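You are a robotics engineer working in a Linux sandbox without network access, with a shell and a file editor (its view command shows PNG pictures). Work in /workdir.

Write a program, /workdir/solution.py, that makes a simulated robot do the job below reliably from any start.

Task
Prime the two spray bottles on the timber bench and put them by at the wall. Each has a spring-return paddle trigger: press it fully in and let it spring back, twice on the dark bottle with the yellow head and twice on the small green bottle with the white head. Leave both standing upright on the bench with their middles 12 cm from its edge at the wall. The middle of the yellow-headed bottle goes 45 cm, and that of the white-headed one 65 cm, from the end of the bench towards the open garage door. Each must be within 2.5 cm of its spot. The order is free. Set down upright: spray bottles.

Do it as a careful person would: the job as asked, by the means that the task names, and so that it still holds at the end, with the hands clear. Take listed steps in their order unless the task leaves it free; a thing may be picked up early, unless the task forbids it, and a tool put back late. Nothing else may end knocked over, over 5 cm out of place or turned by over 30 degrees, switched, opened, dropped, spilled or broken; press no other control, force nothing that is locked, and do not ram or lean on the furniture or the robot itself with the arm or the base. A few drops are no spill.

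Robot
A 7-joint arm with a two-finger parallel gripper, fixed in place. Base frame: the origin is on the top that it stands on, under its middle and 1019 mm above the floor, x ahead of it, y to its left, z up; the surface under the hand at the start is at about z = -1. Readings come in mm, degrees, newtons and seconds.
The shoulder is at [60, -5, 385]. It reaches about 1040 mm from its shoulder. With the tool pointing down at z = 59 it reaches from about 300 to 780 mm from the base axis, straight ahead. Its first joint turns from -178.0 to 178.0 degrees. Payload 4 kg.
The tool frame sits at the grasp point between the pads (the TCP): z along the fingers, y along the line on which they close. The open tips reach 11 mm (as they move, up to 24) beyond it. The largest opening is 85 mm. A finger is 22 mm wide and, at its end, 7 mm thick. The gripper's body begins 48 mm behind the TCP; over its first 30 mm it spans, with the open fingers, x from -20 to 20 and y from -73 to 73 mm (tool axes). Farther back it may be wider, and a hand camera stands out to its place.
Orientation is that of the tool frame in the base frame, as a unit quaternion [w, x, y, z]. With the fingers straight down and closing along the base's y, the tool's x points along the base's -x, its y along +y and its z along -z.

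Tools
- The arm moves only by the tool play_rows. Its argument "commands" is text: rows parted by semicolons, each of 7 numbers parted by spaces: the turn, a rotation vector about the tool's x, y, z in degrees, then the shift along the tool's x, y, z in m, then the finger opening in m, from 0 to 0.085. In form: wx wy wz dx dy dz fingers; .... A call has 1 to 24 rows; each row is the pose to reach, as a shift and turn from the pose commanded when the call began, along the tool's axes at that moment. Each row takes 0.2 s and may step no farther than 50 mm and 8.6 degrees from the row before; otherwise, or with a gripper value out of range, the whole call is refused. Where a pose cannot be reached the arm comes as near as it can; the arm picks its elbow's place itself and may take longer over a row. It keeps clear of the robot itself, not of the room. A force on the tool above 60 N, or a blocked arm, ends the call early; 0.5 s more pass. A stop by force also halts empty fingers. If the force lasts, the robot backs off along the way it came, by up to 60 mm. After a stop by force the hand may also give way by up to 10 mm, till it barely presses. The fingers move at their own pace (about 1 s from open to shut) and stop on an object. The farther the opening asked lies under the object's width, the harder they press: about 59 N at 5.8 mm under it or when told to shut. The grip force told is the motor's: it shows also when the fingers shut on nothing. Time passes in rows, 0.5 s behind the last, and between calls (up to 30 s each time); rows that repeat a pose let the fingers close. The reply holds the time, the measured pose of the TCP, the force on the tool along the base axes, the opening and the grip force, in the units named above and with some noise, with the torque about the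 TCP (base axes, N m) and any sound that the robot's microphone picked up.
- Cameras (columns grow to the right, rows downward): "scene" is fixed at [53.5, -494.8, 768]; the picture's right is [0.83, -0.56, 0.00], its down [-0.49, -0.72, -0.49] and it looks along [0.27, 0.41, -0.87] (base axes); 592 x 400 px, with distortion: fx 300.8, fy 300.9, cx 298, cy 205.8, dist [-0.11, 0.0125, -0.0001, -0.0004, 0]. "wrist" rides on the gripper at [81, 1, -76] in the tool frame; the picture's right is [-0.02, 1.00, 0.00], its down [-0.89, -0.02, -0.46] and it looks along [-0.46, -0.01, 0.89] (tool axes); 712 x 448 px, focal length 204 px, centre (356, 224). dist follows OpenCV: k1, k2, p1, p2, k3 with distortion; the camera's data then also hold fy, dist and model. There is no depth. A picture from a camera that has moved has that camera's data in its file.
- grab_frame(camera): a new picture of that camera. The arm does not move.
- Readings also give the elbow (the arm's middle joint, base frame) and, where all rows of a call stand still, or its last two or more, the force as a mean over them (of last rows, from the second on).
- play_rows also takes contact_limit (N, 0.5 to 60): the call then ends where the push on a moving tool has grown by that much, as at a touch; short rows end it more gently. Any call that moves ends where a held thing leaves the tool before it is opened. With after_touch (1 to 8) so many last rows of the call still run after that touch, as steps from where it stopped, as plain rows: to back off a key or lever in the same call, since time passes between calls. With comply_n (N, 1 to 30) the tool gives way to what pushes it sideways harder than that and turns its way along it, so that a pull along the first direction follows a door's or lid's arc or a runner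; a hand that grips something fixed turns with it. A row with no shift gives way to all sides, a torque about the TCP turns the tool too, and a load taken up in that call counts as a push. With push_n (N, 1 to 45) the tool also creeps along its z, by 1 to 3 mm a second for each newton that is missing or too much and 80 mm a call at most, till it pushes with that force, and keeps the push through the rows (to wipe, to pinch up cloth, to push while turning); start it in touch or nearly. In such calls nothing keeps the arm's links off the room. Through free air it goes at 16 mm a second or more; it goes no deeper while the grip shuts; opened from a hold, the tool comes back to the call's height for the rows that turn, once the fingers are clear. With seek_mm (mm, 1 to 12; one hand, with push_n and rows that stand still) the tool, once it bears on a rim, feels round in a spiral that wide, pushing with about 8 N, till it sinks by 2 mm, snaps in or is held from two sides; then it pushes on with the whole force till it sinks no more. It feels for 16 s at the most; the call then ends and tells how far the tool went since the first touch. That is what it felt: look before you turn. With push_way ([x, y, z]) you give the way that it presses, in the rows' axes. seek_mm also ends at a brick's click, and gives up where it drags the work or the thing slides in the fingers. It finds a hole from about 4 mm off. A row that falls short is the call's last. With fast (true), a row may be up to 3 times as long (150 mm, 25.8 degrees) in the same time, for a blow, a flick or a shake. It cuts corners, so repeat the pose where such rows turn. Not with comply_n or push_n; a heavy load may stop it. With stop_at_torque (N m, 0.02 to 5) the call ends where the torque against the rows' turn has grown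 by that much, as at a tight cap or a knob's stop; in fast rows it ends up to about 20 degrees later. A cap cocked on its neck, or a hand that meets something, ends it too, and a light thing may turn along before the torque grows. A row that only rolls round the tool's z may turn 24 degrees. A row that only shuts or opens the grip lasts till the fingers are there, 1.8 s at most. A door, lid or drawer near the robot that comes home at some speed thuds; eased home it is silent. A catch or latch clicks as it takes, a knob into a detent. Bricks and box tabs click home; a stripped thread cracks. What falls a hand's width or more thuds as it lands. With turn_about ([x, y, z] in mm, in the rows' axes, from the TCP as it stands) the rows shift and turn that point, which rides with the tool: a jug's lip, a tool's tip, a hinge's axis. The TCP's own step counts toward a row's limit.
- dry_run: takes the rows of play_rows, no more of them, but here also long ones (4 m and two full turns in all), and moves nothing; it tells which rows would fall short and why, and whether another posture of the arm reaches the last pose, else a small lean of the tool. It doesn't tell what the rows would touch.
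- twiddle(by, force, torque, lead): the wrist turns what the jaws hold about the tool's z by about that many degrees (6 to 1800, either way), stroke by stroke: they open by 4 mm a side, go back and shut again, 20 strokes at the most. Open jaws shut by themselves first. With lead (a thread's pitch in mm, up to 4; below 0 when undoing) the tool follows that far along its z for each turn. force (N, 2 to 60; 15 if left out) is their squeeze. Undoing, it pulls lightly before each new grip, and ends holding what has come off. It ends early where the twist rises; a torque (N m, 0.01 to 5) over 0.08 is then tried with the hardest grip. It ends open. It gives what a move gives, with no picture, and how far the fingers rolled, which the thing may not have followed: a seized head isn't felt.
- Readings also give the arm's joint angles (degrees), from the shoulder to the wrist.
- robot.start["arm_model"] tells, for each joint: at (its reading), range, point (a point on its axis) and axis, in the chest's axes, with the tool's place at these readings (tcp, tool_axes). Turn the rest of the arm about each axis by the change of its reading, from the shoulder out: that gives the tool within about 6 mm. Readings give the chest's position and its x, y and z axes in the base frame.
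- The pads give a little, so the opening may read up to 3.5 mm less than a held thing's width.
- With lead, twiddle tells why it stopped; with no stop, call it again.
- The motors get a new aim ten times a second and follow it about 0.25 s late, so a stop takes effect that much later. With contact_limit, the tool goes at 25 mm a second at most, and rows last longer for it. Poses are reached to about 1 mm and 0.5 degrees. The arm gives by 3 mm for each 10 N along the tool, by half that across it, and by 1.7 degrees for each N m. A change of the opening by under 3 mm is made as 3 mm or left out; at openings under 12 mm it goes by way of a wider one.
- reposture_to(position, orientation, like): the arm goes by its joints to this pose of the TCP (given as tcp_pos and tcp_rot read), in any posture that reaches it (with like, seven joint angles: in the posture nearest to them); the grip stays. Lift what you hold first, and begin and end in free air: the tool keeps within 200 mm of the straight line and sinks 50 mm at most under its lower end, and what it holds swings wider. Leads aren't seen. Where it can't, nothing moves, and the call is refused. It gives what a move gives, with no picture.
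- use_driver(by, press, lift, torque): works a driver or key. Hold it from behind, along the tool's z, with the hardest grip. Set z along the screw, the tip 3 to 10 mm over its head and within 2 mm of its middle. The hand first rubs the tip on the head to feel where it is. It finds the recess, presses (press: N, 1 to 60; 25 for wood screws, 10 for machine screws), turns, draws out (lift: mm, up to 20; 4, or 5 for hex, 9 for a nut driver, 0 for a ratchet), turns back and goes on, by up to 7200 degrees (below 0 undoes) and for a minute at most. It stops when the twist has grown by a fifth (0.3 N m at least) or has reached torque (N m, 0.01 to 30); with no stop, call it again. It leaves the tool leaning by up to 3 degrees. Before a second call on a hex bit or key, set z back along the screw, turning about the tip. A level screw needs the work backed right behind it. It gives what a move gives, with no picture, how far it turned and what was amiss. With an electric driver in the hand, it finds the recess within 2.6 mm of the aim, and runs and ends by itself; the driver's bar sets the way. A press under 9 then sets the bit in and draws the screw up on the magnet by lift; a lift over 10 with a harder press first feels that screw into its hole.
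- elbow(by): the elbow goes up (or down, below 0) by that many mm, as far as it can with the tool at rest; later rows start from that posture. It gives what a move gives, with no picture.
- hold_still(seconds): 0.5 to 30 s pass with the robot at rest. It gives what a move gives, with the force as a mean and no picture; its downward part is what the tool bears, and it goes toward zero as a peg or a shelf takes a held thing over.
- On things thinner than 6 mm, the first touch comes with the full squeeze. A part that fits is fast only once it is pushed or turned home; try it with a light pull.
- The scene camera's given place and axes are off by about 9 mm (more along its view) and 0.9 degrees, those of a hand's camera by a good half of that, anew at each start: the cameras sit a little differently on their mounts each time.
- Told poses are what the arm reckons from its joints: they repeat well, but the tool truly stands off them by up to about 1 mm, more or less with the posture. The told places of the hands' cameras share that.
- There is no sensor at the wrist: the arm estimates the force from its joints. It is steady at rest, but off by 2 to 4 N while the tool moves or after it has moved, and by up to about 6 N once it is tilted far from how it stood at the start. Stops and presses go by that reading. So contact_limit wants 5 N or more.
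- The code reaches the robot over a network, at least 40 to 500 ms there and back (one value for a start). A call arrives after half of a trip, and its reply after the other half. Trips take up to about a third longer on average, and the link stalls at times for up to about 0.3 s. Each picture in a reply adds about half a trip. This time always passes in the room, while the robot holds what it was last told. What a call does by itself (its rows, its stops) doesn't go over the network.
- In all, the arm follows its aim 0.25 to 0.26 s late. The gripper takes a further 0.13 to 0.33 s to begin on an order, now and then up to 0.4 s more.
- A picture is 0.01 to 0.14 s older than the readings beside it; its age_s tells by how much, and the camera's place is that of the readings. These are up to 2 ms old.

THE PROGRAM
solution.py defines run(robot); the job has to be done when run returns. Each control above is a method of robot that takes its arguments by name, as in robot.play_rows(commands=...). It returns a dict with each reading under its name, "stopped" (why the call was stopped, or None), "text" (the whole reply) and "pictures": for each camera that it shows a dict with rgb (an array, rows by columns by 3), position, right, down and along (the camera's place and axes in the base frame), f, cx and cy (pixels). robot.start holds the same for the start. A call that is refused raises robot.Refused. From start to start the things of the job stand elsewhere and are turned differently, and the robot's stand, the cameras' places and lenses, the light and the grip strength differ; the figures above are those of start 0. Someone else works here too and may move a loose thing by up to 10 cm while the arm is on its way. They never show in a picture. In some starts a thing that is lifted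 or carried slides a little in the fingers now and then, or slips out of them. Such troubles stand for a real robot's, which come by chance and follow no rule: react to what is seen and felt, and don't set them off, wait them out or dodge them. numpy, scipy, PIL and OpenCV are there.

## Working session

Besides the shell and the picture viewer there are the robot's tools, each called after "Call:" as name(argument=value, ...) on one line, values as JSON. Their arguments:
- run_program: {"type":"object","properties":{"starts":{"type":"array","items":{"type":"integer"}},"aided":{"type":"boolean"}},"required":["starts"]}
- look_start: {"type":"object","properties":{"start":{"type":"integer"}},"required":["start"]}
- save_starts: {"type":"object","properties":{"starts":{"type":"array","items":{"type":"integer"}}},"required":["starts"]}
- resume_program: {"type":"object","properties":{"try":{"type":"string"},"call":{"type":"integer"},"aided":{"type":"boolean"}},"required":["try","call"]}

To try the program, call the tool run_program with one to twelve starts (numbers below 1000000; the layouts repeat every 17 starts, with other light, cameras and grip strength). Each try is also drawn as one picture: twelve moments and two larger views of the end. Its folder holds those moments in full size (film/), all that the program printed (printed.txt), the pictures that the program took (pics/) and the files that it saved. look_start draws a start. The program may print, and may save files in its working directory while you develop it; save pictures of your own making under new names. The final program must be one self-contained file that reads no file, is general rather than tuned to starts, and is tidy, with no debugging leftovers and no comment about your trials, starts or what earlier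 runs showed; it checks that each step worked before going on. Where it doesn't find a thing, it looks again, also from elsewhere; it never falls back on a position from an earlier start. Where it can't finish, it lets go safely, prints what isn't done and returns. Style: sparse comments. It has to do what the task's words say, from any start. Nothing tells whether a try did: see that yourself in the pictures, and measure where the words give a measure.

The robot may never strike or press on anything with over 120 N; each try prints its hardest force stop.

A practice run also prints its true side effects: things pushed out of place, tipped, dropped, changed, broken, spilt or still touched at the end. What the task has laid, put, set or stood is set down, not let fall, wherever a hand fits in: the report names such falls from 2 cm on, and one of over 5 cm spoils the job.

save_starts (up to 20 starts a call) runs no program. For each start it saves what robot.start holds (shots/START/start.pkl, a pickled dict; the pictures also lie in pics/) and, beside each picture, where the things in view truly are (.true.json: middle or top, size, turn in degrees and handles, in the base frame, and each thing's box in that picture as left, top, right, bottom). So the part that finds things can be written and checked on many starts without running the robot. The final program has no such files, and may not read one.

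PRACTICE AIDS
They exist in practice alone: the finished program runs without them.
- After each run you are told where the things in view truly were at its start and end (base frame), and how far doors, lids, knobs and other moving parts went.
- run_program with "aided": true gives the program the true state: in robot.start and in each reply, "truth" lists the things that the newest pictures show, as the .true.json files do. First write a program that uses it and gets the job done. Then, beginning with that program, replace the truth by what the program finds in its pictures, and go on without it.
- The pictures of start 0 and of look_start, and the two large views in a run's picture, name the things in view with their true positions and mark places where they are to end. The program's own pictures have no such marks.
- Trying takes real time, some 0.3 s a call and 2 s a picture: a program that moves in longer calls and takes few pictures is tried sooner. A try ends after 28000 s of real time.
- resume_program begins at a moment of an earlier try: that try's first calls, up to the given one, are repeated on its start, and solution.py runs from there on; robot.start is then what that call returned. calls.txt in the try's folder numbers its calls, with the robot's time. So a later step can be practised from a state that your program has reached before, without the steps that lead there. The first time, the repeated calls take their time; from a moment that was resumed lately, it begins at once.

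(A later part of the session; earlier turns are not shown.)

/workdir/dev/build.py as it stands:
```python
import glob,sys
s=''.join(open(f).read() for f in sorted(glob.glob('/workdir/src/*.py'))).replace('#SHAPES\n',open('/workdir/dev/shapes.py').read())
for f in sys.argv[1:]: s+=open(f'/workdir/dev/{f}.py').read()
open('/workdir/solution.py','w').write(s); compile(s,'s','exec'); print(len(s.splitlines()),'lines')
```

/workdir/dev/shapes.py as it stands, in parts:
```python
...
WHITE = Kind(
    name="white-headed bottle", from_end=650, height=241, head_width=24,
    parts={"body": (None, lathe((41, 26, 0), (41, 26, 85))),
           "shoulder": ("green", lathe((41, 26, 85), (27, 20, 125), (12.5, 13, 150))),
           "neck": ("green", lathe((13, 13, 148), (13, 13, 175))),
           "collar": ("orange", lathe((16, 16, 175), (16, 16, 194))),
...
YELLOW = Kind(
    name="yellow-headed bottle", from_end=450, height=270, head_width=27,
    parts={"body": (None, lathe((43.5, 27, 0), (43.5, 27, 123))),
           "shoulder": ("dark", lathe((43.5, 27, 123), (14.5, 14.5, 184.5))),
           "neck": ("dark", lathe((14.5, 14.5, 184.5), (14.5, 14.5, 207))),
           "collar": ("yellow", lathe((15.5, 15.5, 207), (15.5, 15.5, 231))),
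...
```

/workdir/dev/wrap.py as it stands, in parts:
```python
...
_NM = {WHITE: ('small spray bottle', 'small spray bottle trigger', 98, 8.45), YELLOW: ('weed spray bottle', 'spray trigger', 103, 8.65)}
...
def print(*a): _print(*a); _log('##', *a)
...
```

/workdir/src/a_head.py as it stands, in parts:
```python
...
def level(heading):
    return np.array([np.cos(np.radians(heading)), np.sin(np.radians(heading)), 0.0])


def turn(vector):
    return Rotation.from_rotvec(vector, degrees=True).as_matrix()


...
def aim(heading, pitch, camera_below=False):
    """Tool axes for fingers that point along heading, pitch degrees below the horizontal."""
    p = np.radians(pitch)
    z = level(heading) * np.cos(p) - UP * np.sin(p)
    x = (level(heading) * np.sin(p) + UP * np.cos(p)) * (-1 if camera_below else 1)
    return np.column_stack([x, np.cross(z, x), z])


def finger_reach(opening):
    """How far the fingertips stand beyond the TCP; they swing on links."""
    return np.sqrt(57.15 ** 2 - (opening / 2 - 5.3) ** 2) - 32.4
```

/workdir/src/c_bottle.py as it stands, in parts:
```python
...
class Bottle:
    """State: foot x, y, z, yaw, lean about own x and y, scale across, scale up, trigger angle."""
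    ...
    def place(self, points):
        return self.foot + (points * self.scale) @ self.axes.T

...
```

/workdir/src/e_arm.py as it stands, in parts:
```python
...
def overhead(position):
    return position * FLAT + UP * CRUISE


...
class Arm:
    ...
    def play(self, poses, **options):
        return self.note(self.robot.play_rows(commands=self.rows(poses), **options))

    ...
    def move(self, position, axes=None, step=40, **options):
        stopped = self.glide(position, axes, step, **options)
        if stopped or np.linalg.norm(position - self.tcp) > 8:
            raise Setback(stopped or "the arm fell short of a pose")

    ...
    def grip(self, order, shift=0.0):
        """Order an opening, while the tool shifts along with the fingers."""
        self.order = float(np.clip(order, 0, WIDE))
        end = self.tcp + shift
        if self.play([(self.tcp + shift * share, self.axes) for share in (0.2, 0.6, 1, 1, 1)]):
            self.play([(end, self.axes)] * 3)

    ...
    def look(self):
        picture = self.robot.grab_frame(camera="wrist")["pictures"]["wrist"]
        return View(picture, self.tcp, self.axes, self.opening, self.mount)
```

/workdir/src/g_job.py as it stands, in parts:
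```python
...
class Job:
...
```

```bash
cd /workdir && cat > dev/l.sh <<'E'
# l.sh run from to [keepq]
awk -v a=$2 -v b=$3 '/^[0-9]/{n=$1} n>=a&&n<=b' /workdir/runs/$1/log.txt | if [ -z "$4" ]; then sed -E 's/ q \[[^]]*\] ely -?[0-9]+//'; else cat; fi | sed -E 's/ +/ /g; s/\[ /[/g; s/\. / /g; s/(work|advance|expect)\///' | grep -v '^[0-9]* pic'
E
sh dev/l.sh 011_start13 18 111 | cut -c1-175
```

```text
18 dry every row is in reach
19 36s carry [406 148 400] F [1.5 -1 -0.1] op 54.0/54.2 0N s[396 149 111] y0 t0 z-7 g-0 w[774 284 133] y-3 t0 z-7 g-0 
 fit s [405.2 148.3 -7 -0 0 0 ] 1.040 0.972 g0.0 d [-0.4 0.3 0 ] sup 0.80 err [0.4 -0.7 -0.8 -0 -0.1 -0.3]
21 38s carry [406 147 273] F [0.9 0.5 -0.7] op 54.0/54.2 0N s[396 149 111] y0 t0 z-7 g-0 w[774 284 133] y-3 t0 z-7 g-0 
 fit s [405.4 148.7 -7 -0.2 0 0 ] 1.040 0.972 g0.0 d [0.2 0.4 -0 ] sup 0.83 0.87 err [0.6 -0.3 -0.8 -0.2 -0.1 -0.3]
23 42s carry [405 150 219] F [0.6 1 -0.1] op 54.0/54.2 0N s[396 149 111] y0 t0 z-7 g-0 w[774 284 133] y-3 t0 z-7 g-0 
 fit s [405.1 148.9 -7.1 -0.1 0 0 ] 1.040 0.972 g0.0 d [-0.2 0.2 -0.1] sup 0.70 err [0.4 -0.1 -0.9 -0.1 -0.1 -0.3]
25 45s carry [405 149 218] F [0.6 0.6 -0.1] op 18.0/25.0 78N s[396 149 111] y0 t0 z-7 g-0 w[774 284 133] y-3 t0 z-7 g-0 
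26 46s carry [405 149 233] F [1.2 1.1 -7.8] op 18.0/25.0 79N s[396 149 125] y0 t0 z7 g-0 w[774 284 133] y-3 t0 z-7 g-0 
27 49s carry [427 215 233] F [0 -0.7 -8.4] op 18.0/25.0 78N s[419 215 125] y0 t0 z7 g-0 w[774 284 133] y-3 t0 z-7 g-0 
28 52s carry/set_down [427 214 219] F [1.6 -0.6 -7.2] op 18.0/25.0 79N s[419 214 111] y0 t0 z-7 g-0 w[774 284 133] y-3 t0 z-7 g-0 STOP stopped in row 9: the force on the tool 
29 54s carry/set_down [427 214 219] F [1.5 -0.8 -2 ] op 54.0/53.8 0N s[419 214 111] y0 t0 z-7 g-0 w[774 284 133] y-3 t0 z-7 g-0 
30 58s carry/set_down [426 215 400] F [1.2 -0.2 -0.5] op 54.0/53.8 0N s[419 214 111] y0 t0 z-7 g-0 w[774 284 133] y-3 t0 z-7 g-0 
31 61s locate [427 144 400] F [0.9 -1.6 -0.7] op 54.0/53.8 0N s[419 214 111] y0 t0 z-7 g-0 w[774 284 133] y-3 t0 z-7 g-0 
 fit s [428.6 213 -7.1 -0.1 0 0 ] 1.040 0.972 g0.0 d [1.6 -1.4 0 ] sup 0.90 err [0.8 -0.9 -0.9 -0.1 -0.1 -0.3]
33 dry every row is in reach
34 66s carry [783 283 402] F [-1.5 -0.1 -2.6] op 84.4/85.0 0N s[419 214 111] y0 t0 z-7 g-0 w[774 284 133] y-3 t0 z-7 g-0 
 fit w [782.4 282.7 -9 -3.9 0 0 ] 0.928 1.041 g0.0 d [0 0.3 0.1] sup 0.89 err [0.4 -0.8 -1.5 -0.9 -0.4 0.7]
36 68s carry [781 281 317] F [-1.3 -0.3 -0.6] op 84.4/85.0 0N s[419 214 111] y0 t0 z-7 g-0 w[774 284 133] y-3 t0 z-7 g-0 
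 fit w [782.6 282.8 -8.8 -3.5 0 0 ] 0.928 1.041 g0.0 d [0.3 0.2 0.2] sup 0.89 0.94 err [0.6 -0.7 -1.3 -0.5 -0.4 0.7]
38 72s carry [782 283 263] F [-0.5 -0.1 -2.6] op 84.4/85.0 0N s[419 214 111] y0 t0 z-7 g-0 w[774 284 133] y-3 t0 z-7 g-0 
 fit w [783.3 283.2 -8.6 -3.1 0 0 ] 0.928 1.041 g0.0 d [0.7 0.4 0.2] sup 0.95 err [1.3 -0.3 -1.2 -0.1 -0.4 0.7]
40 76s carry [782 283 264] F [-2 0.3 -2.4] op 18.1/24.6 78N s[419 214 111] y0 t0 z-7 g-0 w[774 277 133] y37 t0 z-7 g-0 
41 77s carry [783 283 276] F [-1.1 0.7 -5.7] op 18.1/24.6 78N s[419 214 111] y0 t0 z-7 g-0 w[775 278 145] y37 t0 z6 g-0 
42 82s carry [625 214 278] F [-1.8 0 -5 ] op 18.1/24.6 78N s[419 214 111] y0 t0 z-7 g-0 w[615 214 147] y-3 t0 z7 g-0 
43 85s carry/set_down [626 214 264] F [-2.4 0.2 -4.6] op 18.1/24.6 78N s[419 214 111] y0 t0 z-7 g-0 w[616 214 133] y-3 t1 z-7 g-0 STOP stopped in row 9: the force on the tool 
44 88s carry/set_down [626 213 264] F [-2.9 0.3 -2.3] op 57.0/57.7 0N s[419 214 111] y0 t0 z-7 g-0 w[616 213 133] y-3 t0 z-7 g-0 
45 90s carry/set_down [625 213 400] F [-1.2 -0.3 -2.6] op 57.0/57.7 0N s[419 214 111] y0 t0 z-7 g-0 w[616 213 133] y-3 t0 z-7 g-0 
46 94s locate [627 144 399] F [1.5 -0.8 -0.3] op 57.0/57.7 0N s[419 214 111] y0 t0 z-7 g-0 w[616 213 133] y-3 t0 z-7 g-0 
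 fit w [624.4 211.3 -8.6 -2.8 0 0 ] 0.928 1.041 g0.0 d [-2 -2.5 0 ] sup 0.97 err [0.4 -1.3 -1.2 0.2 -0.4 0.7]
48 96s prime [412 102 400] F [1 -1 -0.4] op 85.0/85.0 0N s[419 214 111] y0 t0 z-7 g-0 w[616 213 133] y-3 t0 z-7 g-0 
 fit s [428.4 213.4 -7.1 -0.4 0 0 ] 1.040 0.972 g0.0 d [-0.1 0.4 0 ] sup 0.91 err [0.6 -0.5 -0.9 -0.4 -0.1 -0.3]
50 100s prime [411 124 155] F [-0.9 -0.4 -1 ] op 85.0/85.0 0N s[419 214 111] y0 t0 z-7 g-0 w[616 213 133] y-3 t0 z-7 g-0 
 fit s [427.6 213.4 -6.9 -0.1 0 0 ] 1.040 0.972 g0.0 d [-0.8 0.1 0.1] sup 0.89 0.74 err [-0.2 -0.5 -0.7 -0.1 -0.1 -0.3]
52 102s prime [412 166 155] F [-1 0.7 -1.2] op 85.0/85.0 0N s[419 214 111] y0 t0 z-7 g-0 w[616 213 133] y-3 t0 z-7 g-0 
 fit s [427.8 213.7 -6.9 0.1 0 0 ] 1.040 0.972 g0.0 d [0.2 0.2 0 ] sup 0.90 0.74 0.78 err [-0 -0.3 -0.7 0.1 -0.1 -0.3]
54 105s prime [412 214 156] F [-0.8 -0.7 -0.9] op 85.0/85.0 0N s[419 214 111] y0 t0 z-7 g-0 w[616 213 133] y-3 t0 z-7 g-0 
 fit s [427.8 213.6 -6.8 -0.2 0 0 ] 1.040 0.972 g0.0 d [0.1 -0 0 ] sup 0.89 0.73 0.77 0.51 err [0 -0.3 -0.7 -0.2 -0.1 -0.3]
56 107s prime/stroke [412 213 156] F [-1.6 -0.7 -1.7] op 85.0/85.0 0N s[419 214 111] y0 t0 z-7 g-0 w[616 213 133] y-3 t0 z-7 g-0 
57 109s prime/stroke [412 213 156] F [-1.7 -0.7 -1.6] op 70.5/70.6 0N s[419 214 111] y0 t0 z-7 g-0 w[616 213 133] y-3 t0 z-7 g-0 
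58 110s prime/stroke [413 214 165] F [-0.8 -0.6 -1.4] op 70.5/70.6 0N s[419 214 111] y0 t0 z-7 g-0 w[616 213 133] y-3 t0 z-7 g-0 
59 113s prime/stroke [417 212 166] F [-2.1 -0.5 -0.9] op 50.9/55.0 36N s[416 214 112] y0 t2 z-7 g19 w[616 213 133] y-3 t0 z-7 g-0 
 fit s [422.9 214 -7 2.1 0.4 1.1] 1.040 0.972 g18.8 d [-0.5 -1.1 -0.2] sup 0.55 err [0.5 -1.1 -1.6 2.1 -0.1 -0.3]
61 116s prime/stroke [412 214 165] F [-1.9 -1 -0.9] op 70.5/71.4 0N s[423 213 111] y-4 t0 z-7 g-0 w[616 213 133] y-3 t0 z-7 g-0 
62 117s prime/stroke [412 214 155] F [-0.3 -0.4 -1.3] op 70.5/71.4 1N s[423 213 111] y-4 t0 z-7 g-0 w[616 213 133] y-3 t0 z-7 g-0 
63 119s prime/stroke [412 214 155] F [-0.9 -0.8 -0.9] op 85.0/85.0 0N s[423 213 111] y-4 t0 z-7 g-0 w[616 213 133] y-3 t0 z-7 g-0 
 fit s [431.8 212.1 -6.9 -3.9 0 0 ] 1.040 0.972 g0.0 d [4 -1.5 -0 ] sup 0.54 err [0.1 -0.2 -0.7 0.1 -0.1 -0.3]
65 122s prime/stroke [416 212 155] F [0.4 -1.7 -1.6] op 85.0/85.0 0N s[423 213 111] y-4 t0 z-7 g-0 w[616 213 133] y-3 t0 z-7 g-0 
66 124s prime/stroke [416 212 155] F [0.4 -1.7 -1.7] op 70.5/71.4 0N s[423 213 111] y-4 t0 z-7 g-0 w[616 213 133] y-3 t0 z-7 g-0 
67 125s prime/stroke [416 214 166] F [-0.1 -0.4 -2 ] op 70.5/71.4 0N s[423 213 111] y-4 t0 z-7 g-0 w[616 213 133] y-3 t0 z-7 g-0 
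68 128s prime/stroke [421 212 167] F [-1.8 1.1 1.7] op 50.9/55.4 37N s[420 215 112] y-5 t2 z-7 g19 w[616 213 133] y-3 t0 z-7 g-0 
 fit s [427 213 -6.9 -2 0.2 1.1] 1.040 0.972 g18.8 d [-0.6 0.1 -0.1] sup 0.56 err [0.5 -2.1 -1.6 3 -0.1 -0.3]
70 130s prime/stroke [417 213 165] F [-1.2 -0.4 0.7] op 70.5/71.4 0N s[427 212 111] y-7 t0 z-7 g-0 w[616 213 133] y-3 t0 z-7 g-0 
71 132s prime/stroke [417 213 155] F [-1.3 -0.9 -1.2] op 70.5/71.4 0N s[427 212 111] y-7 t0 z-7 g-0 w[616 213 133] y-3 t0 z-7 g-0 
72 134s prime/stroke [417 213 155] F [-1.4 -0.8 -1.3] op 85.0/85.0 0N s[427 212 111] y-7 t0 z-7 g-0 w[616 213 133] y-3 t0 z-7 g-0 
 fit s [435.9 210.7 -6.8 -6.9 0 0 ] 1.040 0.972 g0.0 d [4 -1.4 0.1] sup 0.52 err [0.1 -0.2 -0.6 0.1 -0.1 -0.3]
74 136s prime/back_off [420 212 155] F [-0.9 0.6 -0.6] op 85.0/85.0 0N s[427 212 111] y-7 t0 z-7 g-0 w[616 213 133] y-3 t0 z-7 g-0 
75 138s prime/back_off [409 124 156] F [-1.1 0.1 -2 ] op 85.0/85.0 0N s[427 212 111] y-7 t0 z-7 g-0 w[616 213 133] y-3 t0 z-7 g-0 
76 141s prime/back_off [407 104 399] F [0.4 -0.6 -1.4] op 85.0/85.0 0N s[427 212 111] y-7 t0 z-7 g-0 w[616 213 133] y-3 t0 z-7 g-0 
77 142s locate [436 141 400] F [0.2 -1.2 -0.1] op 85.0/85.0 0N s[427 212 111] y-7 t0 z-7 g-0 w[616 213 133] y-3 t0 z-7 g-0 
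 fit s [436.1 210.5 -6.8 -6.7 0 0 ] 1.040 0.972 g0.0 d [0.3 -0.2 0 ] sup 0.94 err [0.4 -0.5 -0.6 0.3 -0.1 -0.3]
79 145s prime [601 101 402] F [-0.4 -1.8 -0.1] op 85.0/85.0 0N s[427 212 111] y-7 t0 z-7 g-0 w[616 213 133] y-3 t0 z-7 g-0 
 fit w [623.8 211.6 -8.6 -2.6 0 0 ] 0.928 1.041 g0.0 d [-0.5 0.2 0 ] sup 0.94 err [-0.2 -1.1 -1.2 0.4 -0.4 0.7]
81 149s prime [602 123 198] F [0 -0.8 -1 ] op 85.0/85.0 0N s[427 212 111] y-7 t0 z-7 g-0 w[616 213 133] y-3 t0 z-7 g-0 
 fit w [623.7 212.1 -9 -2.9 0 0 ] 0.928 1.041 g0.0 d [-0.2 0.6 -0.4] sup 0.92 0.98 err [-0.3 -0.4 -1.5 0.1 -0.4 0.7]
83 152s prime [604 165 196] F [-2.2 -1.4 -0.9] op 85.0/85.0 0N s[427 212 111] y-7 t0 z-7 g-0 w[616 213 133] y-3 t0 z-7 g-0 
 fit w [623.6 212.3 -9.2 -3.1 0 0 ] 0.928 1.041 g0.0 d [-0.1 0.1 -0.2] sup 0.93 0.99 0.98 err [-0.4 -0.3 -1.8 -0.1 -0.4 0.7]
85 154s prime [607 213 198] F [-1.8 -1.5 -2.2] op 85.0/85.0 0N s[427 212 111] y-7 t0 z-7 g-0 w[616 213 133] y-3 t0 z-7 g-0 
 fit w [623.6 212.2 -9.3 -3.1 0 0 ] 0.928 1.041 g0.0 d [-0 -0.1 -0.1] sup 0.93 0.98 0.98 0.93 err [-0.4 -0.4 -1.8 -0.1 -0.4 0.7]
87 156s prime/stroke [606 213 198] F [-1.3 -1.2 -2.3] op 85.0/85.0 0N s[427 212 111] y-7 t0 z-7 g-0 w[616 213 133] y-3 t0 z-7 g-0 
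88 158s prime/stroke [607 213 198] F [-1.4 -1.3 -2.3] op 69.1/69.0 0N s[427 212 111] y-7 t0 z-7 g-0 w[616 213 133] y-3 t0 z-7 g-0 
89 159s prime/stroke [606 214 197] F [-0.9 -1.6 -1 ] op 69.1/69.0 0N s[427 212 111] y-7 t0 z-7 g-0 w[616 213 133] y-3 t0 z-7 g-0 
90 161s prime/stroke [616 209 199] F [-0.1 -1.2 1.8] op 40.5/44.9 39N s[427 212 111] y-7 t0 z-7 g-0 w[613 213 134] y-3 t2 z-7 g22 
 fit w [618.1 209.7 -8.8 -4.4 -0.5 1.4] 0.928 1.041 g26.1 d [0.8 -0.7 0.4] sup 0.93 err [0.5 -1.8 -2.2 -1.4 -0.4 0.7]
92 164s prime/stroke [607 214 196] F [0.4 -1.2 -0.5] op 69.1/69.4 0N s[427 212 111] y-7 t0 z-7 g-0 w[619 212 133] y-3 t0 z-7 g-0 
93 165s prime/stroke [606 213 197] F [-1.3 -1.2 -1.5] op 69.1/69.4 1N s[427 212 111] y-7 t0 z-7 g-0 w[618 212 133] y-3 t0 z-7 g-0 
94 167s prime/stroke [606 213 197] F [-1.2 0 -1.6] op 85.0/85.0 0N s[427 212 111] y-7 t0 z-7 g-0 w[619 212 133] y-3 t0 z-7 g-0 
 fit w [627.3 211.8 -9.1 -3.2 0 0 ] 0.928 1.041 g0.0 d [3.7 -0.4 0.2] sup 0.88 err [0.3 0.3 -1.6 -0.2 -0.4 0.7]
96 169s prime/stroke [610 212 198] F [-1.5 -0.6 -1.9] op 85.0/85.0 0N s[427 212 111] y-7 t0 z-7 g-0 w[619 212 133] y-3 t0 z-7 g-0 
97 171s prime/stroke [610 212 198] F [-1.5 -0.6 -2 ] op 69.1/69.0 0N s[427 212 111] y-7 t0 z-7 g-0 w[619 212 133] y-3 t0 z-7 g-0 
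98 172s prime/stroke [610 213 197] F [-1.4 -0.5 -1 ] op 69.1/69.0 0N s[427 212 111] y-7 t0 z-7 g-0 w[619 212 133] y-3 t0 z-7 g-0 
99 174s prime/stroke [620 208 199] F [0.1 -1.2 0.3] op 40.5/45.2 40N s[427 212 111] y-7 t0 z-7 g-0 w[619 212 133] y-3 t0 z-7 g22 
 fit w [626.4 208.5 -8.6 -4.8 -0.8 0.2] 0.928 1.041 g25.5 d [0.5 0.2 0.4] sup 0.94 err [0.1 -0.9 -1.1 -1.8 -0.4 0.7]
101 177s prime/stroke [610 213 197] F [-0.7 0.3 -2.2] op 69.1/69.0 0N s[427 212 111] y-7 t0 z-7 g-0 w[622 212 133] y-3 t0 z-7 g-0 
102 178s prime/stroke [610 213 197] F [-0.6 0.2 -2.1] op 69.1/69.0 0N s[427 212 111] y-7 t0 z-7 g-0 w[622 212 133] y-3 t0 z-7 g-0 
103 180s prime/stroke [610 213 197] F [-1.5 0.5 -2 ] op 85.0/85.0 0N s[427 212 111] y-7 t0 z-7 g-0 w[623 212 133] y-3 t0 z-7 g-0 
 fit w [630.5 211.9 -9 -3.4 0 0 ] 0.928 1.041 g0.0 d [3.2 0.1 0.1] sup 0.88 err [-0.5 0.4 -1.5 -0.4 -0.4 0.7]
105 182s prime/back_off [613 213 197] F [-1.7 -0.8 -1.6] op 85.0/84.6 0N s[427 212 111] y-7 t0 z-7 g-0 w[623 212 133] y-3 t0 z-7 g-0 
106 184s prime/back_off [608 123 198] F [-1.3 0.2 -1.2] op 85.0/85.0 0N s[427 212 111] y-7 t0 z-7 g-0 w[623 212 133] y-3 t0 z-7 g-0 
107 186s prime/back_off [608 102 400] F [1.7 0.4 -0.7] op 85.0/84.6 0N s[427 212 111] y-7 t0 z-7 g-0 w[623 212 133] y-3 t0 z-7 g-0 
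108 187s locate [630 143 399] F [1 0.4 -1.1] op 85.0/85.0 0N s[427 212 111] y-7 t0 z-7 g-0 w[623 212 133] y-3 t0 z-7 g-0 
 fit w [631.6 210.9 -9 -2.7 0 0 ] 0.928 1.041 g0.0 d [1 -1.1 0 ] sup 0.94 err [0.5 -0.8 -1.5 0.3 -0.4 0.7]
110 190s locate [434 141 399] F [-0.8 -0.7 0.5] op 85.0/85.0 0N s[427 212 111] y-7 t0 z-7 g-0 w[623 212 133] y-3 t0 z-7 g-0 
 fit s [436.3 210.4 -6.8 -6.5 0 0 ] 1.040 0.972 g0.0 d [0.2 -0 0 ] sup 0.90 err [0.6 -0.6 -0.6 0.5 -0.1 -0.3]
## Done: the white-headed bottle had 2 of 2 strokes and stands 11 mm from its spot.
## Done: the yellow-headed bottle had 2 of 2 strokes and stands 7 mm from its spot.
bench Bench(corner=array([1068.9, 333.2, -5.4]), yaw=np.float64(-0.1499999999999999)) [array([418.6, 214.9, -5.4]), array([618.6, 214.4, -5.4])] mount [-0.2 -0.4 -2.1 -0 0.2 0
## calls 111 pics 35 cpu 9
```

```bash
cd /workdir && sh dev/l.sh 011_start3 18 229 | grep -E "^ fit . .* g(1[0-9]|2[0-9]|[5-9])| [1-9][0-9]+N|##" | cut -c1-150; echo; sh dev/l.sh 011_start15 48 75 | grep -E "fit|##" | cut -c1-150
```

```text
25 46s carry [584 77 215] F [0.2 1.4 -1.3] op 17.2/24.0 20N s[576 76 107] y7 t0 z-9 g-0 w[796 190 131] y-13 t0 z-9 g-0 
26 47s carry [584 76 228] F [-0.5 1.8 -9.1] op 17.2/24.0 20N s[576 76 107] y7 t0 z-9 g-0 w[796 190 131] y-13 t0 z-9 g-0 
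27 52s carry [435 237 229] F [1.2 -0.2 -7.6] op 17.2/24.0 20N s[426 237 121] y7 t1 z5 g-0 w[796 190 131] y-13 t0 z-9 g-0 
28 54s carry/set_down [435 237 215] F [0.2 0.6 -2.9] op 17.2/24.0 20N s[427 237 107] y7 t0 z-9 g-0 w[796 190 131] y-13 t0 z-9 g-0 
40 75s carry [804 188 263] F [0.6 1.4 -2 ] op 19.2/25.3 20N s[427 237 107] y7 t0 z-9 g-0 w[796 190 131] y-13 t0 z-9 g-0 
41 77s carry [804 186 276] F [0.3 1.7 -8.3] op 19.2/25.3 20N s[427 237 107] y7 t0 z-9 g-0 w[796 190 131] y-13 t0 z-9 g-0 
42 81s carry [633 259 275] F [1 -0.2 -7.1] op 19.2/25.3 19N s[427 237 107] y7 t0 z-9 g-0 w[624 261 144] y-5 t0 z3 g-0 
43 84s carry/set_down [633 260 263] F [0.2 1.3 -2.5] op 19.2/25.3 20N s[427 237 107] y7 t0 z-9 g-0 w[625 261 131] y-5 t0 z-9 g-0 
59 109s prime/stroke [425 236 162] F [0.7 0.7 7.4] op 49.2/54.8 16N s[425 239 108] y6 t2 z-9 g16 w[625 262 131] y-5 t0 z-9 g-0 
 fit s [430.9 238 -7.5 7.9 -0.8 1.3] 1.008 0.954 g16.8 d [0.3 3.2 -0.3] sup 0.52 err [-0.3 -0.2 -0.3 1.9 -0.3 -0.4]
68 124s prime/stroke [428 231 162] F [0.4 1.6 8.1] op 49.2/54.8 16N s[426 237 108] y6 t2 z-9 g16 w[625 262 131] y-5 t0 z-9 g-0 
 fit s [434.1 237.9 -7.5 23 -0.1 0.5] 1.008 0.954 g16.4 d [-1.9 2.4 -0.3] sup 0.68 err [1.1 -1.8 -0.5 17 -0.3 -0.4]
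90 152s prime/stroke [624 257 199] F [1.3 0.9 6.9] op 42.7/49.3 20N s[433 236 107] y9 t0 z-9 g-0 w[626 263 131] y-7 t0 z-9 g20 
 fit w [633.6 259.7 -8.1 -6.2 -0.4 -0.1] 0.972 1.036 g12.1 d [0.8 0.4 0.1] sup 0.78 err [-0.8 -1.4 0.7 0.8 0.1 0.2]
92 154s prime/stroke [624 257 199] F [1.1 1 6.9] op 38.7/49.3 21N s[433 236 107] y9 t0 z-9 g-0 w[626 263 131] y-7 t0 z-9 g20 
 fit w [633.6 260.2 -8.2 -6 -0.2 -0.1] 0.972 1.036 g12.7 d [0.8 0 0.1] sup 0.69 err [-0.8 -1.5 0.6 1 0.1 0.2]
94 156s prime/stroke [624 257 199] F [1.1 0.8 6.9] op 34.7/49.3 20N s[433 236 107] y9 t0 z-9 g-0 w[626 263 131] y-7 t0 z-9 g20 
 fit w [633.6 259.8 -8.1 -6.3 -0.3 -0 ] 0.972 1.036 g12.7 d [0.8 0 0.1] sup 0.73 err [-0.8 -1.6 0.7 0.7 0.1 0.2]
96 158s prime/stroke [624 257 199] F [1.3 1.1 7.1] op 30.7/49.3 21N s[433 236 107] y9 t0 z-9 g-0 w[626 263 131] y-7 t0 z-9 g20 
## Setback: the trigger of the yellow-headed bottle did not reach its stop.
118 190s prime/stroke [627 257 199] F [3.3 -0.1 4 ] op 42.7/49.5 21N s[433 236 107] y9 t0 z-9 g-0 w[629 263 131] y-8 t0 z-9 g20 
 fit w [636.5 259.1 -8.1 -7.5 -0.6 0 ] 0.972 1.036 g21.7 d [1 1.7 0.2] sup 0.67 err [-0.6 -1.3 0.7 0.5 0.1 0.2]
120 192s prime/stroke [627 257 199] F [3.2 0 3.8] op 38.7/49.5 21N s[433 236 107] y9 t0 z-9 g-0 w[629 263 131] y-8 t0 z-9 g20 
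 fit w [636.6 259.3 -8.2 -7.3 -0.6 -0.1] 0.972 1.036 g14.1 d [0.7 1.8 0.1] sup 0.69 err [-0.7 -1.2 0.6 0.7 0.1 0.2]
122 194s prime/stroke [627 257 199] F [3.2 0 3.6] op 34.7/49.5 21N s[433 236 107] y9 t0 z-9 g-0 w[629 263 131] y-8 t0 z-9 g20 
 fit w [636.6 259.7 -8 -7.5 -0.5 -0 ] 0.972 1.036 g13.8 d [0.8 2 0.3] sup 0.70 err [-0.6 -0.8 0.8 0.5 0.1 0.2]
124 196s prime/stroke [627 257 199] F [3.2 0 3.7] op 30.7/49.5 20N s[433 236 107] y9 t0 z-9 g-0 w[629 263 131] y-8 t0 z-9 g20 
## Setback: the trigger of the yellow-headed bottle did not reach its stop.
146 228s prime/stroke [630 257 200] F [0.8 1.1 6.1] op 42.7/49.9 19N s[433 236 107] y9 t0 z-9 g-0 w[633 262 131] y-7 t0 z-9 g18 
 fit w [639.6 259 -8 -8.1 -0.3 0.2] 0.972 1.036 g11.8 d [0.9 0.6 0.1] sup 0.69 err [-1.2 -1.1 0.9 -1.1 0.1 0.2]
148 230s prime/stroke [630 256 200] F [0.7 0.6 6.1] op 38.7/48.8 21N s[433 236 107] y9 t0 z-9 g-0 w[632 262 131] y-7 t0 z-9 g21 
 fit w [639.5 259.2 -8 -8.3 -0.3 0 ] 0.972 1.036 g16.2 d [0.1 0.8 0.1] sup 0.70 err [-0.6 -0.9 0.8 -1.3 0.1 0.2]
150 232s prime/stroke [630 256 200] F [0.8 0.6 5.9] op 34.7/48.8 21N s[433 236 107] y9 t0 z-9 g-0 w[632 262 131] y-7 t0 z-9 g21 
 fit w [639.6 259.3 -8 -8.2 -0.3 0 ] 0.972 1.036 g22.9 d [0.1 0.9 0.1] sup 0.68 err [-0.6 -0.8 0.8 -1.2 0.1 0.2]
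152 234s prime/stroke [630 256 200] F [0.7 0.7 5.9] op 30.7/48.8 21N s[433 236 107] y9 t0 z-9 g-0 w[632 262 131] y-7 t0 z-9 g21 
## Setback: the trigger of the yellow-headed bottle did not reach its stop.
170 258s carry [644 259 263] F [0.3 2.2 0.1] op 19.2/25.5 20N s[433 236 107] y9 t0 z-9 g-0 w[636 261 131] y-8 t0 z-9 g-0 
171 259s carry [644 259 278] F [0 0.2 -8.5] op 19.2/25.5 20N s[433 236 107] y9 t0 z-9 g-0 w[635 260 146] y-8 t0 z6 g-0 
172 261s carry [633 260 275] F [1.2 0 -8.3] op 19.2/25.5 19N s[433 236 107] y9 t0 z-9 g-0 w[625 259 144] y-5 t1 z3 g-0 
173 263s carry/set_down [634 258 263] F [1.7 1.4 -2.4] op 19.2/25.5 20N s[433 236 107] y9 t0 z-9 g-0 w[625 258 131] y-5 t1 z-9 g-0 
189 286s prime/stroke [625 252 199] F [2 0.1 5 ] op 42.7/49.3 19N s[433 236 107] y9 t0 z-9 g-0 w[626 257 131] y-6 t0 z-9 g20 
 fit w [633.5 254.6 -8 -6.1 -0.3 0.1] 0.972 1.036 g13.4 d [0.5 0.5 0.1] sup 0.74 err [-0.7 -0.7 0.8 -0.1 0.1 0.2]
191 287s prime/stroke [625 252 199] F [3.1 -0.5 5 ] op 38.7/48.0 22N s[433 236 107] y9 t0 z-9 g-0 w[626 257 131] y-6 t0 z-9 g22 
 fit w [633.5 254.8 -8.1 -6.2 -0.3 -0 ] 0.972 1.036 g23.7 d [0.1 0.5 0.1] sup 0.76 err [-0.9 -0.6 0.7 -0.2 0.1 0.2]
200 299s prime/stroke [628 252 199] F [2.3 1.6 4.7] op 42.7/49.9 19N s[433 236 107] y9 t0 z-9 g-0 w[630 256 131] y-7 t1 z-9 g18 
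 fit w [636.4 254.3 -7.7 -6.6 -0.1 0.4] 0.972 1.036 g20.7 d [1.1 -1 0.2] sup 0.68 err [-1 -0.5 1.1 0.4 0.1 0.2]
202 301s prime/stroke [628 252 199] F [1.7 1.4 4.6] op 38.7/48.4 21N s[433 236 107] y9 t0 z-9 g-0 w[629 257 131] y-7 t0 z-9 g21 
 fit w [636.3 254.6 -7.8 -6.7 -0.1 0.2] 0.972 1.036 g23.1 d [0.3 -0.5 0.2] sup 0.61 err [-0.4 -1.1 1.1 0.3 0.1 0.2]
220 326s carry [643 251 263] F [-0.5 2.2 -2.2] op 19.2/25.3 19N s[433 236 107] y9 t0 z-9 g-0 w[635 253 131] y-7 t0 z-9 g-0 
221 327s carry [644 251 276] F [0.4 1.6 -9 ] op 19.2/25.3 20N s[433 236 107] y9 t0 z-9 g-0 w[636 253 145] y-7 t0 z5 g-0 
222 328s carry [634 258 277] F [1.3 1.1 -8.3] op 19.2/25.3 20N s[433 236 107] y9 t0 z-9 g-0 w[627 261 146] y-5 t1 z5 g-0 
223 331s carry/set_down [634 258 263] F [0.9 2.4 -5.5] op 19.2/25.3 19N s[433 236 107] y9 t0 z-9 g-0 w[627 261 131] y-5 t1 z-9 g-0 STOP stopped in row
## Done: the white-headed bottle had 2 of 2 strokes and stands 6 mm from its spot.
## Done: the yellow-headed bottle had 2 of 2 strokes and stands 3 mm from its spot.
## calls 229 pics 72 cpu 15

 fit w [621.6 218.7 -6.3 -12 0 0 ] 0.959 0.967 g0.0 d [0.1 -0.3 0.1] sup 0.93 0.91 err [0.5 -0.5 -0.7 -0 -0.3 0.4]
 fit w [621.9 218.9 -6.3 -11.4 0 0 ] 0.959 0.967 g0.0 d [0.3 0.2 0 ] sup 0.86 err [0.8 -0.5 -0.7 0.6 -0.3 0.4]
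 fit w [621.5 218.5 -6.1 -11.1 0 0 ] 0.959 0.967 g0.0 d [-0.4 -0.4 0.2] sup 0.87 0.93 err [0.4 -0.9 -0.5 0.9 -0.3 0.4]
 fit w [621.9 218.8 -6.2 -11 0 0 ] 0.959 0.967 g0.0 d [0.3 0.3 -0.1] sup 0.94 err [0.7 -0.6 -0.6 1 -0.3 0.4]
 fit w [610.1 215.6 -6.2 -11.4 0 0 ] 0.959 0.967 g0.0 d [1 -1.4 -0 ] sup 0.95 err [0.9 0.2 -0.6 -0.4 -0.3 0.4]
 fit s [410.9 217.5 -5.6 359.5 0 0 ] 1.049 0.962 g0.0 d [-0.2 -0.1 0.1] sup 0.88 err [0.1 -0.4 -0.7 -0.5 -0.2 0.3]
 fit s [410.3 217.2 -5.4 359.5 0 0 ] 1.049 0.962 g0.0 d [-0.7 -0.3 0.2] sup 0.88 0.68 err [-0.6 -0.8 -0.5 -0.5 -0.2 0.3]
 fit s [410.3 217.8 -5.4 360.1 0 0 ] 1.049 0.962 g0.0 d [0 0.6 -0 ] sup 0.88 0.68 0.71 err [-0.6 -0.2 -0.5 0.1 -0.2 0.3]
 fit s [410.4 217.8 -5.4 360.1 0 0 ] 1.049 0.962 g0.0 d [0.1 0 0 ] sup 0.88 0.68 0.70 0.33 err [-0.5 -0.2 -0.5 0.1 -0.2 0.3]
## Setback: the white-headed bottle is not where it was last seen.
```

```bash
cd /workdir && cat > dev/x1.py <<'E'

def _truth(kind):
    n,tn,L,ax=_NM[kind]; t=_T[n]; s=t['size'][0]/L
    f=np.array(t['centre'])+level(t['yaw'])*ax*s; f[2]=t['foot_top_z'][0]
    return Bottle(kind,np.r_[f,t['yaw'],0,0,s,t['size'][2]/kind.height,0])
def pose(b,front,rear,angle,pitch):
    k=b.kind; piv=np.array(k.pivot)*b.scale
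    f=b.foot+b.axes@(turn([0,-angle,0])@(np.array([front[0],0,front[1]])*b.scale-piv)+piv); r=b.place([rear[0],0,rear[1]])
    w=np.linalg.norm(r-f); roll=np.degrees(np.arcsin((r-f)[2]/w))
    axes=turn(-roll*b.axes[:,1])@aim(b.yaw+90,pitch,True)
    return (f+r)/2-axes@[-11,0,finger_reach(w)-17],axes,w
def _run(robot):
    job=Job(robot); arm=job.arm; robot.grab_frame(camera='scene'); arm.look()
    for kind,trials in TRIALS:
        n,tn,_,_=_NM[kind]
        for front,rear,follow in trials:
            b=_truth(kind); pitch=kind.press_pitch; inward=level(b.yaw+90); flat=aim(b.yaw+90,pitch,True)
            P=lambda s: pose(b,front,rear,s*kind.swing,pitch)
            p0,a0,w0=P(0); w1=P(1)[2]
            if arm.tcp[2]>300:
                arm.order=85; arm.move(overhead(p0-inward*110),aim(b.yaw+90,70,True)); arm.move(p0-inward*90,flat); arm.look()
            arm.move(p0,flat,10); arm.grip(w0+7); arm.move(p0,a0,10)
            arm.order=w1-5; st=arm.play([P(s)[:2] for s in (.2,.6,1,1,1)])
            s=f"{n[0]} {front} {rear} w1={w1:.1f}"
            for extra in (0,4):
                if extra: arm.grip(arm.order-extra)
                t=_T[n]; s+=f" | {arm.opening-w1:.1f} {arm.squeeze:.0f}N g{_T[tn]['now']} t{t['tilt']} Fz{robot.last['wrist_force'][2]:.0f}"
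            if follow: arm.look()
            arm.order=w0+7; arm.play([P(s)[:2] for s in (.8,.4,0,0,0)]); arm.move(p0,flat,10); arm.grip(85)
            b2=_truth(kind); print(s,'| walk',((b2.foot-b.foot)@b.axes)[:2].round(),b2.yaw-b.yaw,_T[n]['tilt'],_T[tn]['now'],st and st[:20])
            if _T[n]['tilt']>20: return
        p0=pose(_truth(kind),front,rear,0,pitch)[0]; arm.move(p0,flat,10); arm.move(p0-inward*90,flat,15); arm.move(overhead(p0-inward*110),aim(b.yaw+90,70,True))
TRIALS=[(WHITE,[((-45,179),(16,185),0),((-44.6,176),(16,184),1),((-44.2,173),(16,184),1),((-44.2,173),(16,180),0),((-44.2,173),(16,188),0),((-43.9,170),(16,182),0)]),
        (YELLOW,[((-49.5,202),(14.5,206),0),((-50.7,198),(14.5,204),1),((-50.7,198),(15.5,210),1),((-49.5,202),(15.5,210),0),((-48.5,205),(15.5,212),0),((-51.7,195),(14.5,203),0)])]
E
python3 dev/build.py wrap x1
```

```text
1115 lines
```

Call:
resume_program(try="runs/011_start3", call=46, aided=true)

```text
start 3: the program ran to its end; ended at 290 s after 114 calls; force stops 0; side effects: none; picture: runs/012_start3/film.png
truly, at the start (base frame, mm): 
truly, at the end (base frame, mm): spray trigger middle [634.0, 263.0, 215.0], turned to -0.0 degrees (shut 0.0, open 24.0); small spray bottle trigger middle [414.0, 238.0, 176.0], turned to -0.0 degrees (shut 0.0, open 20.0); weed spray bottle middle [667.0, 260.0, 131.0], turned -4.0 degrees; timber bench top top [404.0, 80.0, -9.0], turned 7.0 degrees; small spray bottle middle [444.0, 239.0, 107.0], turned 3.0 degrees; sander switch middle [698.0, -74.0, 111.0], slid to 0.0 (shut 0.0, open 12.0); orbital sander middle [753.0, -27.0, 69.0], turned -1.0 degrees; sander pad middle [705.0, -26.0, -2.0], turned to 0.0 degrees (shut 0.0, open 360.0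)
truly, parts that move: spray trigger turns from 0 (shut) to 24 (open) degrees: -0 at the start, -0 to 24 on the way, -0 at the end; small spray bottle trigger turns from 0 (shut) to 20 (open) degrees: -0 at the start, -0 to 20 on the way, -0 at the end; sander switch slides from 0 (shut) to 12 (open) mm: 0 at the start, 0 to 0 on the way, 0 at the end; sander pad turns from 0 (shut) to 360 (open) degrees: 0 at the start, 0 to 0 on the way, 0 at the end
s (-45, 179) (16, 185) w1=48.7 | -0.3 20N g20.0 t2 Fz7 | -0.3 25N g20.0 t2 Fz8 | walk [3. 0.] -1.0 0 -0.0 None
s (-44.6, 176) (16, 184) w1=47.6 | -0.1 18N g20.0 t2 Fz9 | -0.1 24N g20.0 t2 Fz9 | walk [3. 1.] -1.0 0 -0.0 None
s (-44.2, 173) (16, 184) w1=46.8 | -0.4 18N g20.0 t2 Fz7 | -0.4 24N g20.0 t2 Fz7 | walk [ 3. -1.] -1.0 0 -0.0 None
s (-44.2, 173) (16, 180) w1=46.1 | -0.1 17N g20.0 t2 Fz7 | -0.1 25N g20.0 t2 Fz7 | walk [4. 2.] 0.0 0 -0.0 None
s (-44.2, 173) (16, 188) w1=47.9 | 0.5 18N g20.0 t1 Fz8 | 0.5 25N g20.0 t1 Fz8 | walk [1. 1.] -1.0 0 -0.0 None
s (-43.9, 170) (16, 182) w1=45.8 | 0.2 18N g20.0 t1 Fz7 | 0.2 24N g20.0 t1 Fz7 | walk [ 3. -2.] 0.0 0 -0.0 None
w (-49.5, 202) (14.5, 206) w1=44.1 | -0.1 17N g24.0 t0 Fz8 | -0.1 24N g24.0 t0 Fz7 | walk [5. 0.] 0.0 0 -0.0 None
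w (-50.7, 198) (14.5, 204) w1=43.9 | 0.5 19N g24.0 t1 Fz6 | 0.5 24N g24.0 t1 Fz5 | walk [3. 1.] 0.0 0 -0.0 None
w (-50.7, 198) (15.5, 210) w1=46.4 | 2.0 18N g23.0 t1 Fz2 | -1.3 24N g23.9 t1 Fz2 | walk [15. -3.] 0.0 1 -0.0 None
w (-49.5, 202) (15.5, 210) w1=45.8 | -0.7 17N g-0.0 t0 Fz4 | -0.9 24N g-0.0 t0 Fz4 | walk [16. -3.] 0.0 1 -0.0 None
w (-48.5, 205) (15.5, 212) w1=46.0 | 1.3 18N g-0.0 t1 Fz4 | 1.3 24N g-0.0 t1 Fz4 | walk [0. 0.] 0.0 1 -0.0 None
w (-51.7, 195) (14.5, 203) w1=44.0 | 0.0 20N g-0.0 t1 Fz5 | 0.0 24N g-0.0 t1 Fz5 | walk [0. 0.] 0.0 1 -0.0 None
calls 114 pics 8 cpu 1
```

Call:
resume_program(try="runs/011_start13", call=46, aided=true)

```text
start 13: the program ran to its end; ended at 310 s after 114 calls; force stops 0; side effects: weed spray tipped; weed spray was dropped, not set down; weed spray bottle was let fall 16 cm into its place; picture: runs/013_start13/film.png
truly, at the start (base frame, mm): spray trigger middle [743.0, 285.0, 217.0], turned to -0.0 degrees (shut 0.0, open 24.0); small spray bottle trigger middle [365.0, 149.0, 181.0], turned to -0.0 degrees (shut 0.0, open 20.0); weed spray bottle middle [774.0, 284.0, 133.0], turned -3.0 degrees; timber bench top top [375.0, 60.0, -7.0], turned 0.0 degrees; small spray bottle middle [396.0, 149.0, 111.0], turned 0.0 degrees; sander switch middle [649.0, -128.0, 113.0], slid to 0.0 (shut 0.0, open 12.0); orbital sander middle [710.0, -87.0, 71.0], turned -8.0 degrees; sander pad middle [662.0, -80.0, 0.0], turned to 0.0 degrees (shut 0.0, open 360.0)
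truly, at the end (base frame, mm): spray trigger middle [739.0, 166.0, 17.0], turned to -0.0 degrees (shut 0.0, open 24.0); small spray bottle trigger middle [433.0, 212.0, 181.0], turned to -0.0 degrees (shut 0.0, open 20.0); weed spray bottle middle [670.0, 109.0, 19.0], turned -71.0 degrees; timber bench top top [375.0, 60.0, -7.0], turned 0.0 degrees; small spray bottle middle [464.0, 209.0, 111.0], turned -5.0 degrees; sander switch middle [649.0, -131.0, 113.0], slid to 0.0 (shut 0.0, open 12.0); orbital sander middle [709.0, -89.0, 71.0], turned -7.0 degrees; sander pad middle [661.0, -83.0, 0.0], turned to 0.7 degrees (shut 0.0, open 360.0)
truly, parts that move: spray trigger turns from 0 (shut) to 24 (open) degrees: -0 at the start, -0 to 24 on the way, -0 at the end; small spray bottle trigger turns from 0 (shut) to 20 (open) degrees: -0 at the start, -0 to 20 on the way, -0 at the end; sander switch slides from 0 (shut) to 12 (open) mm: 0 at the start, 0 to 0 on the way, 0 at the end; sander pad turns from 0 (shut) to 360 (open) degrees: 0 at the start, 0 to 0.7 on the way, 0.7 at the end
s (-45, 179) (16, 185) w1=50.4 | 0.7 48N g20.0 t2 Fz-4 | 0.7 78N g20.0 t1 Fz-4 | walk [ 7. -1.] -1.0 0 -0.0 None
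s (-44.6, 176) (16, 184) w1=49.2 | 0.7 48N g20.0 t1 Fz1 | 0.7 79N g20.0 t1 Fz2 | walk [ 7. -0.] -1.0 0 -0.0 None
s (-44.2, 173) (16, 184) w1=48.4 | 0.7 47N g20.0 t2 Fz0 | 0.7 79N g20.0 t2 Fz0 | walk [ 8. -2.] -1.0 0 -0.0 None
s (-44.2, 173) (16, 180) w1=47.7 | 0.7 48N g20.0 t1 Fz0 | 0.7 79N g20.0 t1 Fz0 | walk [ 7. -1.] -1.0 0 -0.0 None
s (-44.2, 173) (16, 188) w1=49.5 | 0.4 48N g20.0 t0 Fz-2 | 0.4 78N g20.0 t0 Fz-2 | walk [14.  1.] -1.0 0 -0.0 None
s (-43.9, 170) (16, 182) w1=47.3 | 0.7 48N g20.0 t1 Fz1 | 0.7 79N g20.0 t1 Fz1 | walk [ 2. -1.] 0.0 0 -0.0 None
w (-49.5, 202) (14.5, 206) w1=41.7 | 0.8 48N g24.0 t4 Fz0 | 0.8 79N g24.0 t4 Fz0 | walk [ 7. -2.] 0.0 0 -0.0 None
w (-50.7, 198) (14.5, 204) w1=41.4 | 0.7 47N g24.0 t2 Fz2 | 0.7 78N g24.0 t2 Fz3 | walk [9. 0.] 0.0 0 -0.0 None
w (-50.7, 198) (15.5, 210) w1=44.0 | 1.6 66N g23.6 t1 Fz-4 | 1.6 66N g23.6 t1 Fz-4 | walk [19. -9.] -1.0 9 -0.0 None
w (-49.5, 202) (15.5, 210) w1=43.4 | -1.7 32N g24.0 t5 Fz0 | -1.7 77N g24.0 t5 Fz-1 | walk [ 20. -12.] -1.0 10 -0.0 None
w (-48.5, 205) (15.5, 212) w1=43.5 | -1.4 33N g-0.0 t7 Fz-1 | -1.8 76N g-0.0 t7 Fz-1 | walk [ 21. -17.] -3.0 13 -0.0 None
w (-51.7, 195) (14.5, 203) w1=41.5 | 6.5 73N g-0.0 t13 Fz0 | 6.5 72N g-0.0 t13 Fz1 | walk [0. 0.] 0.0 13 -0.0 None
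calls 114 pics 8 cpu 1
```

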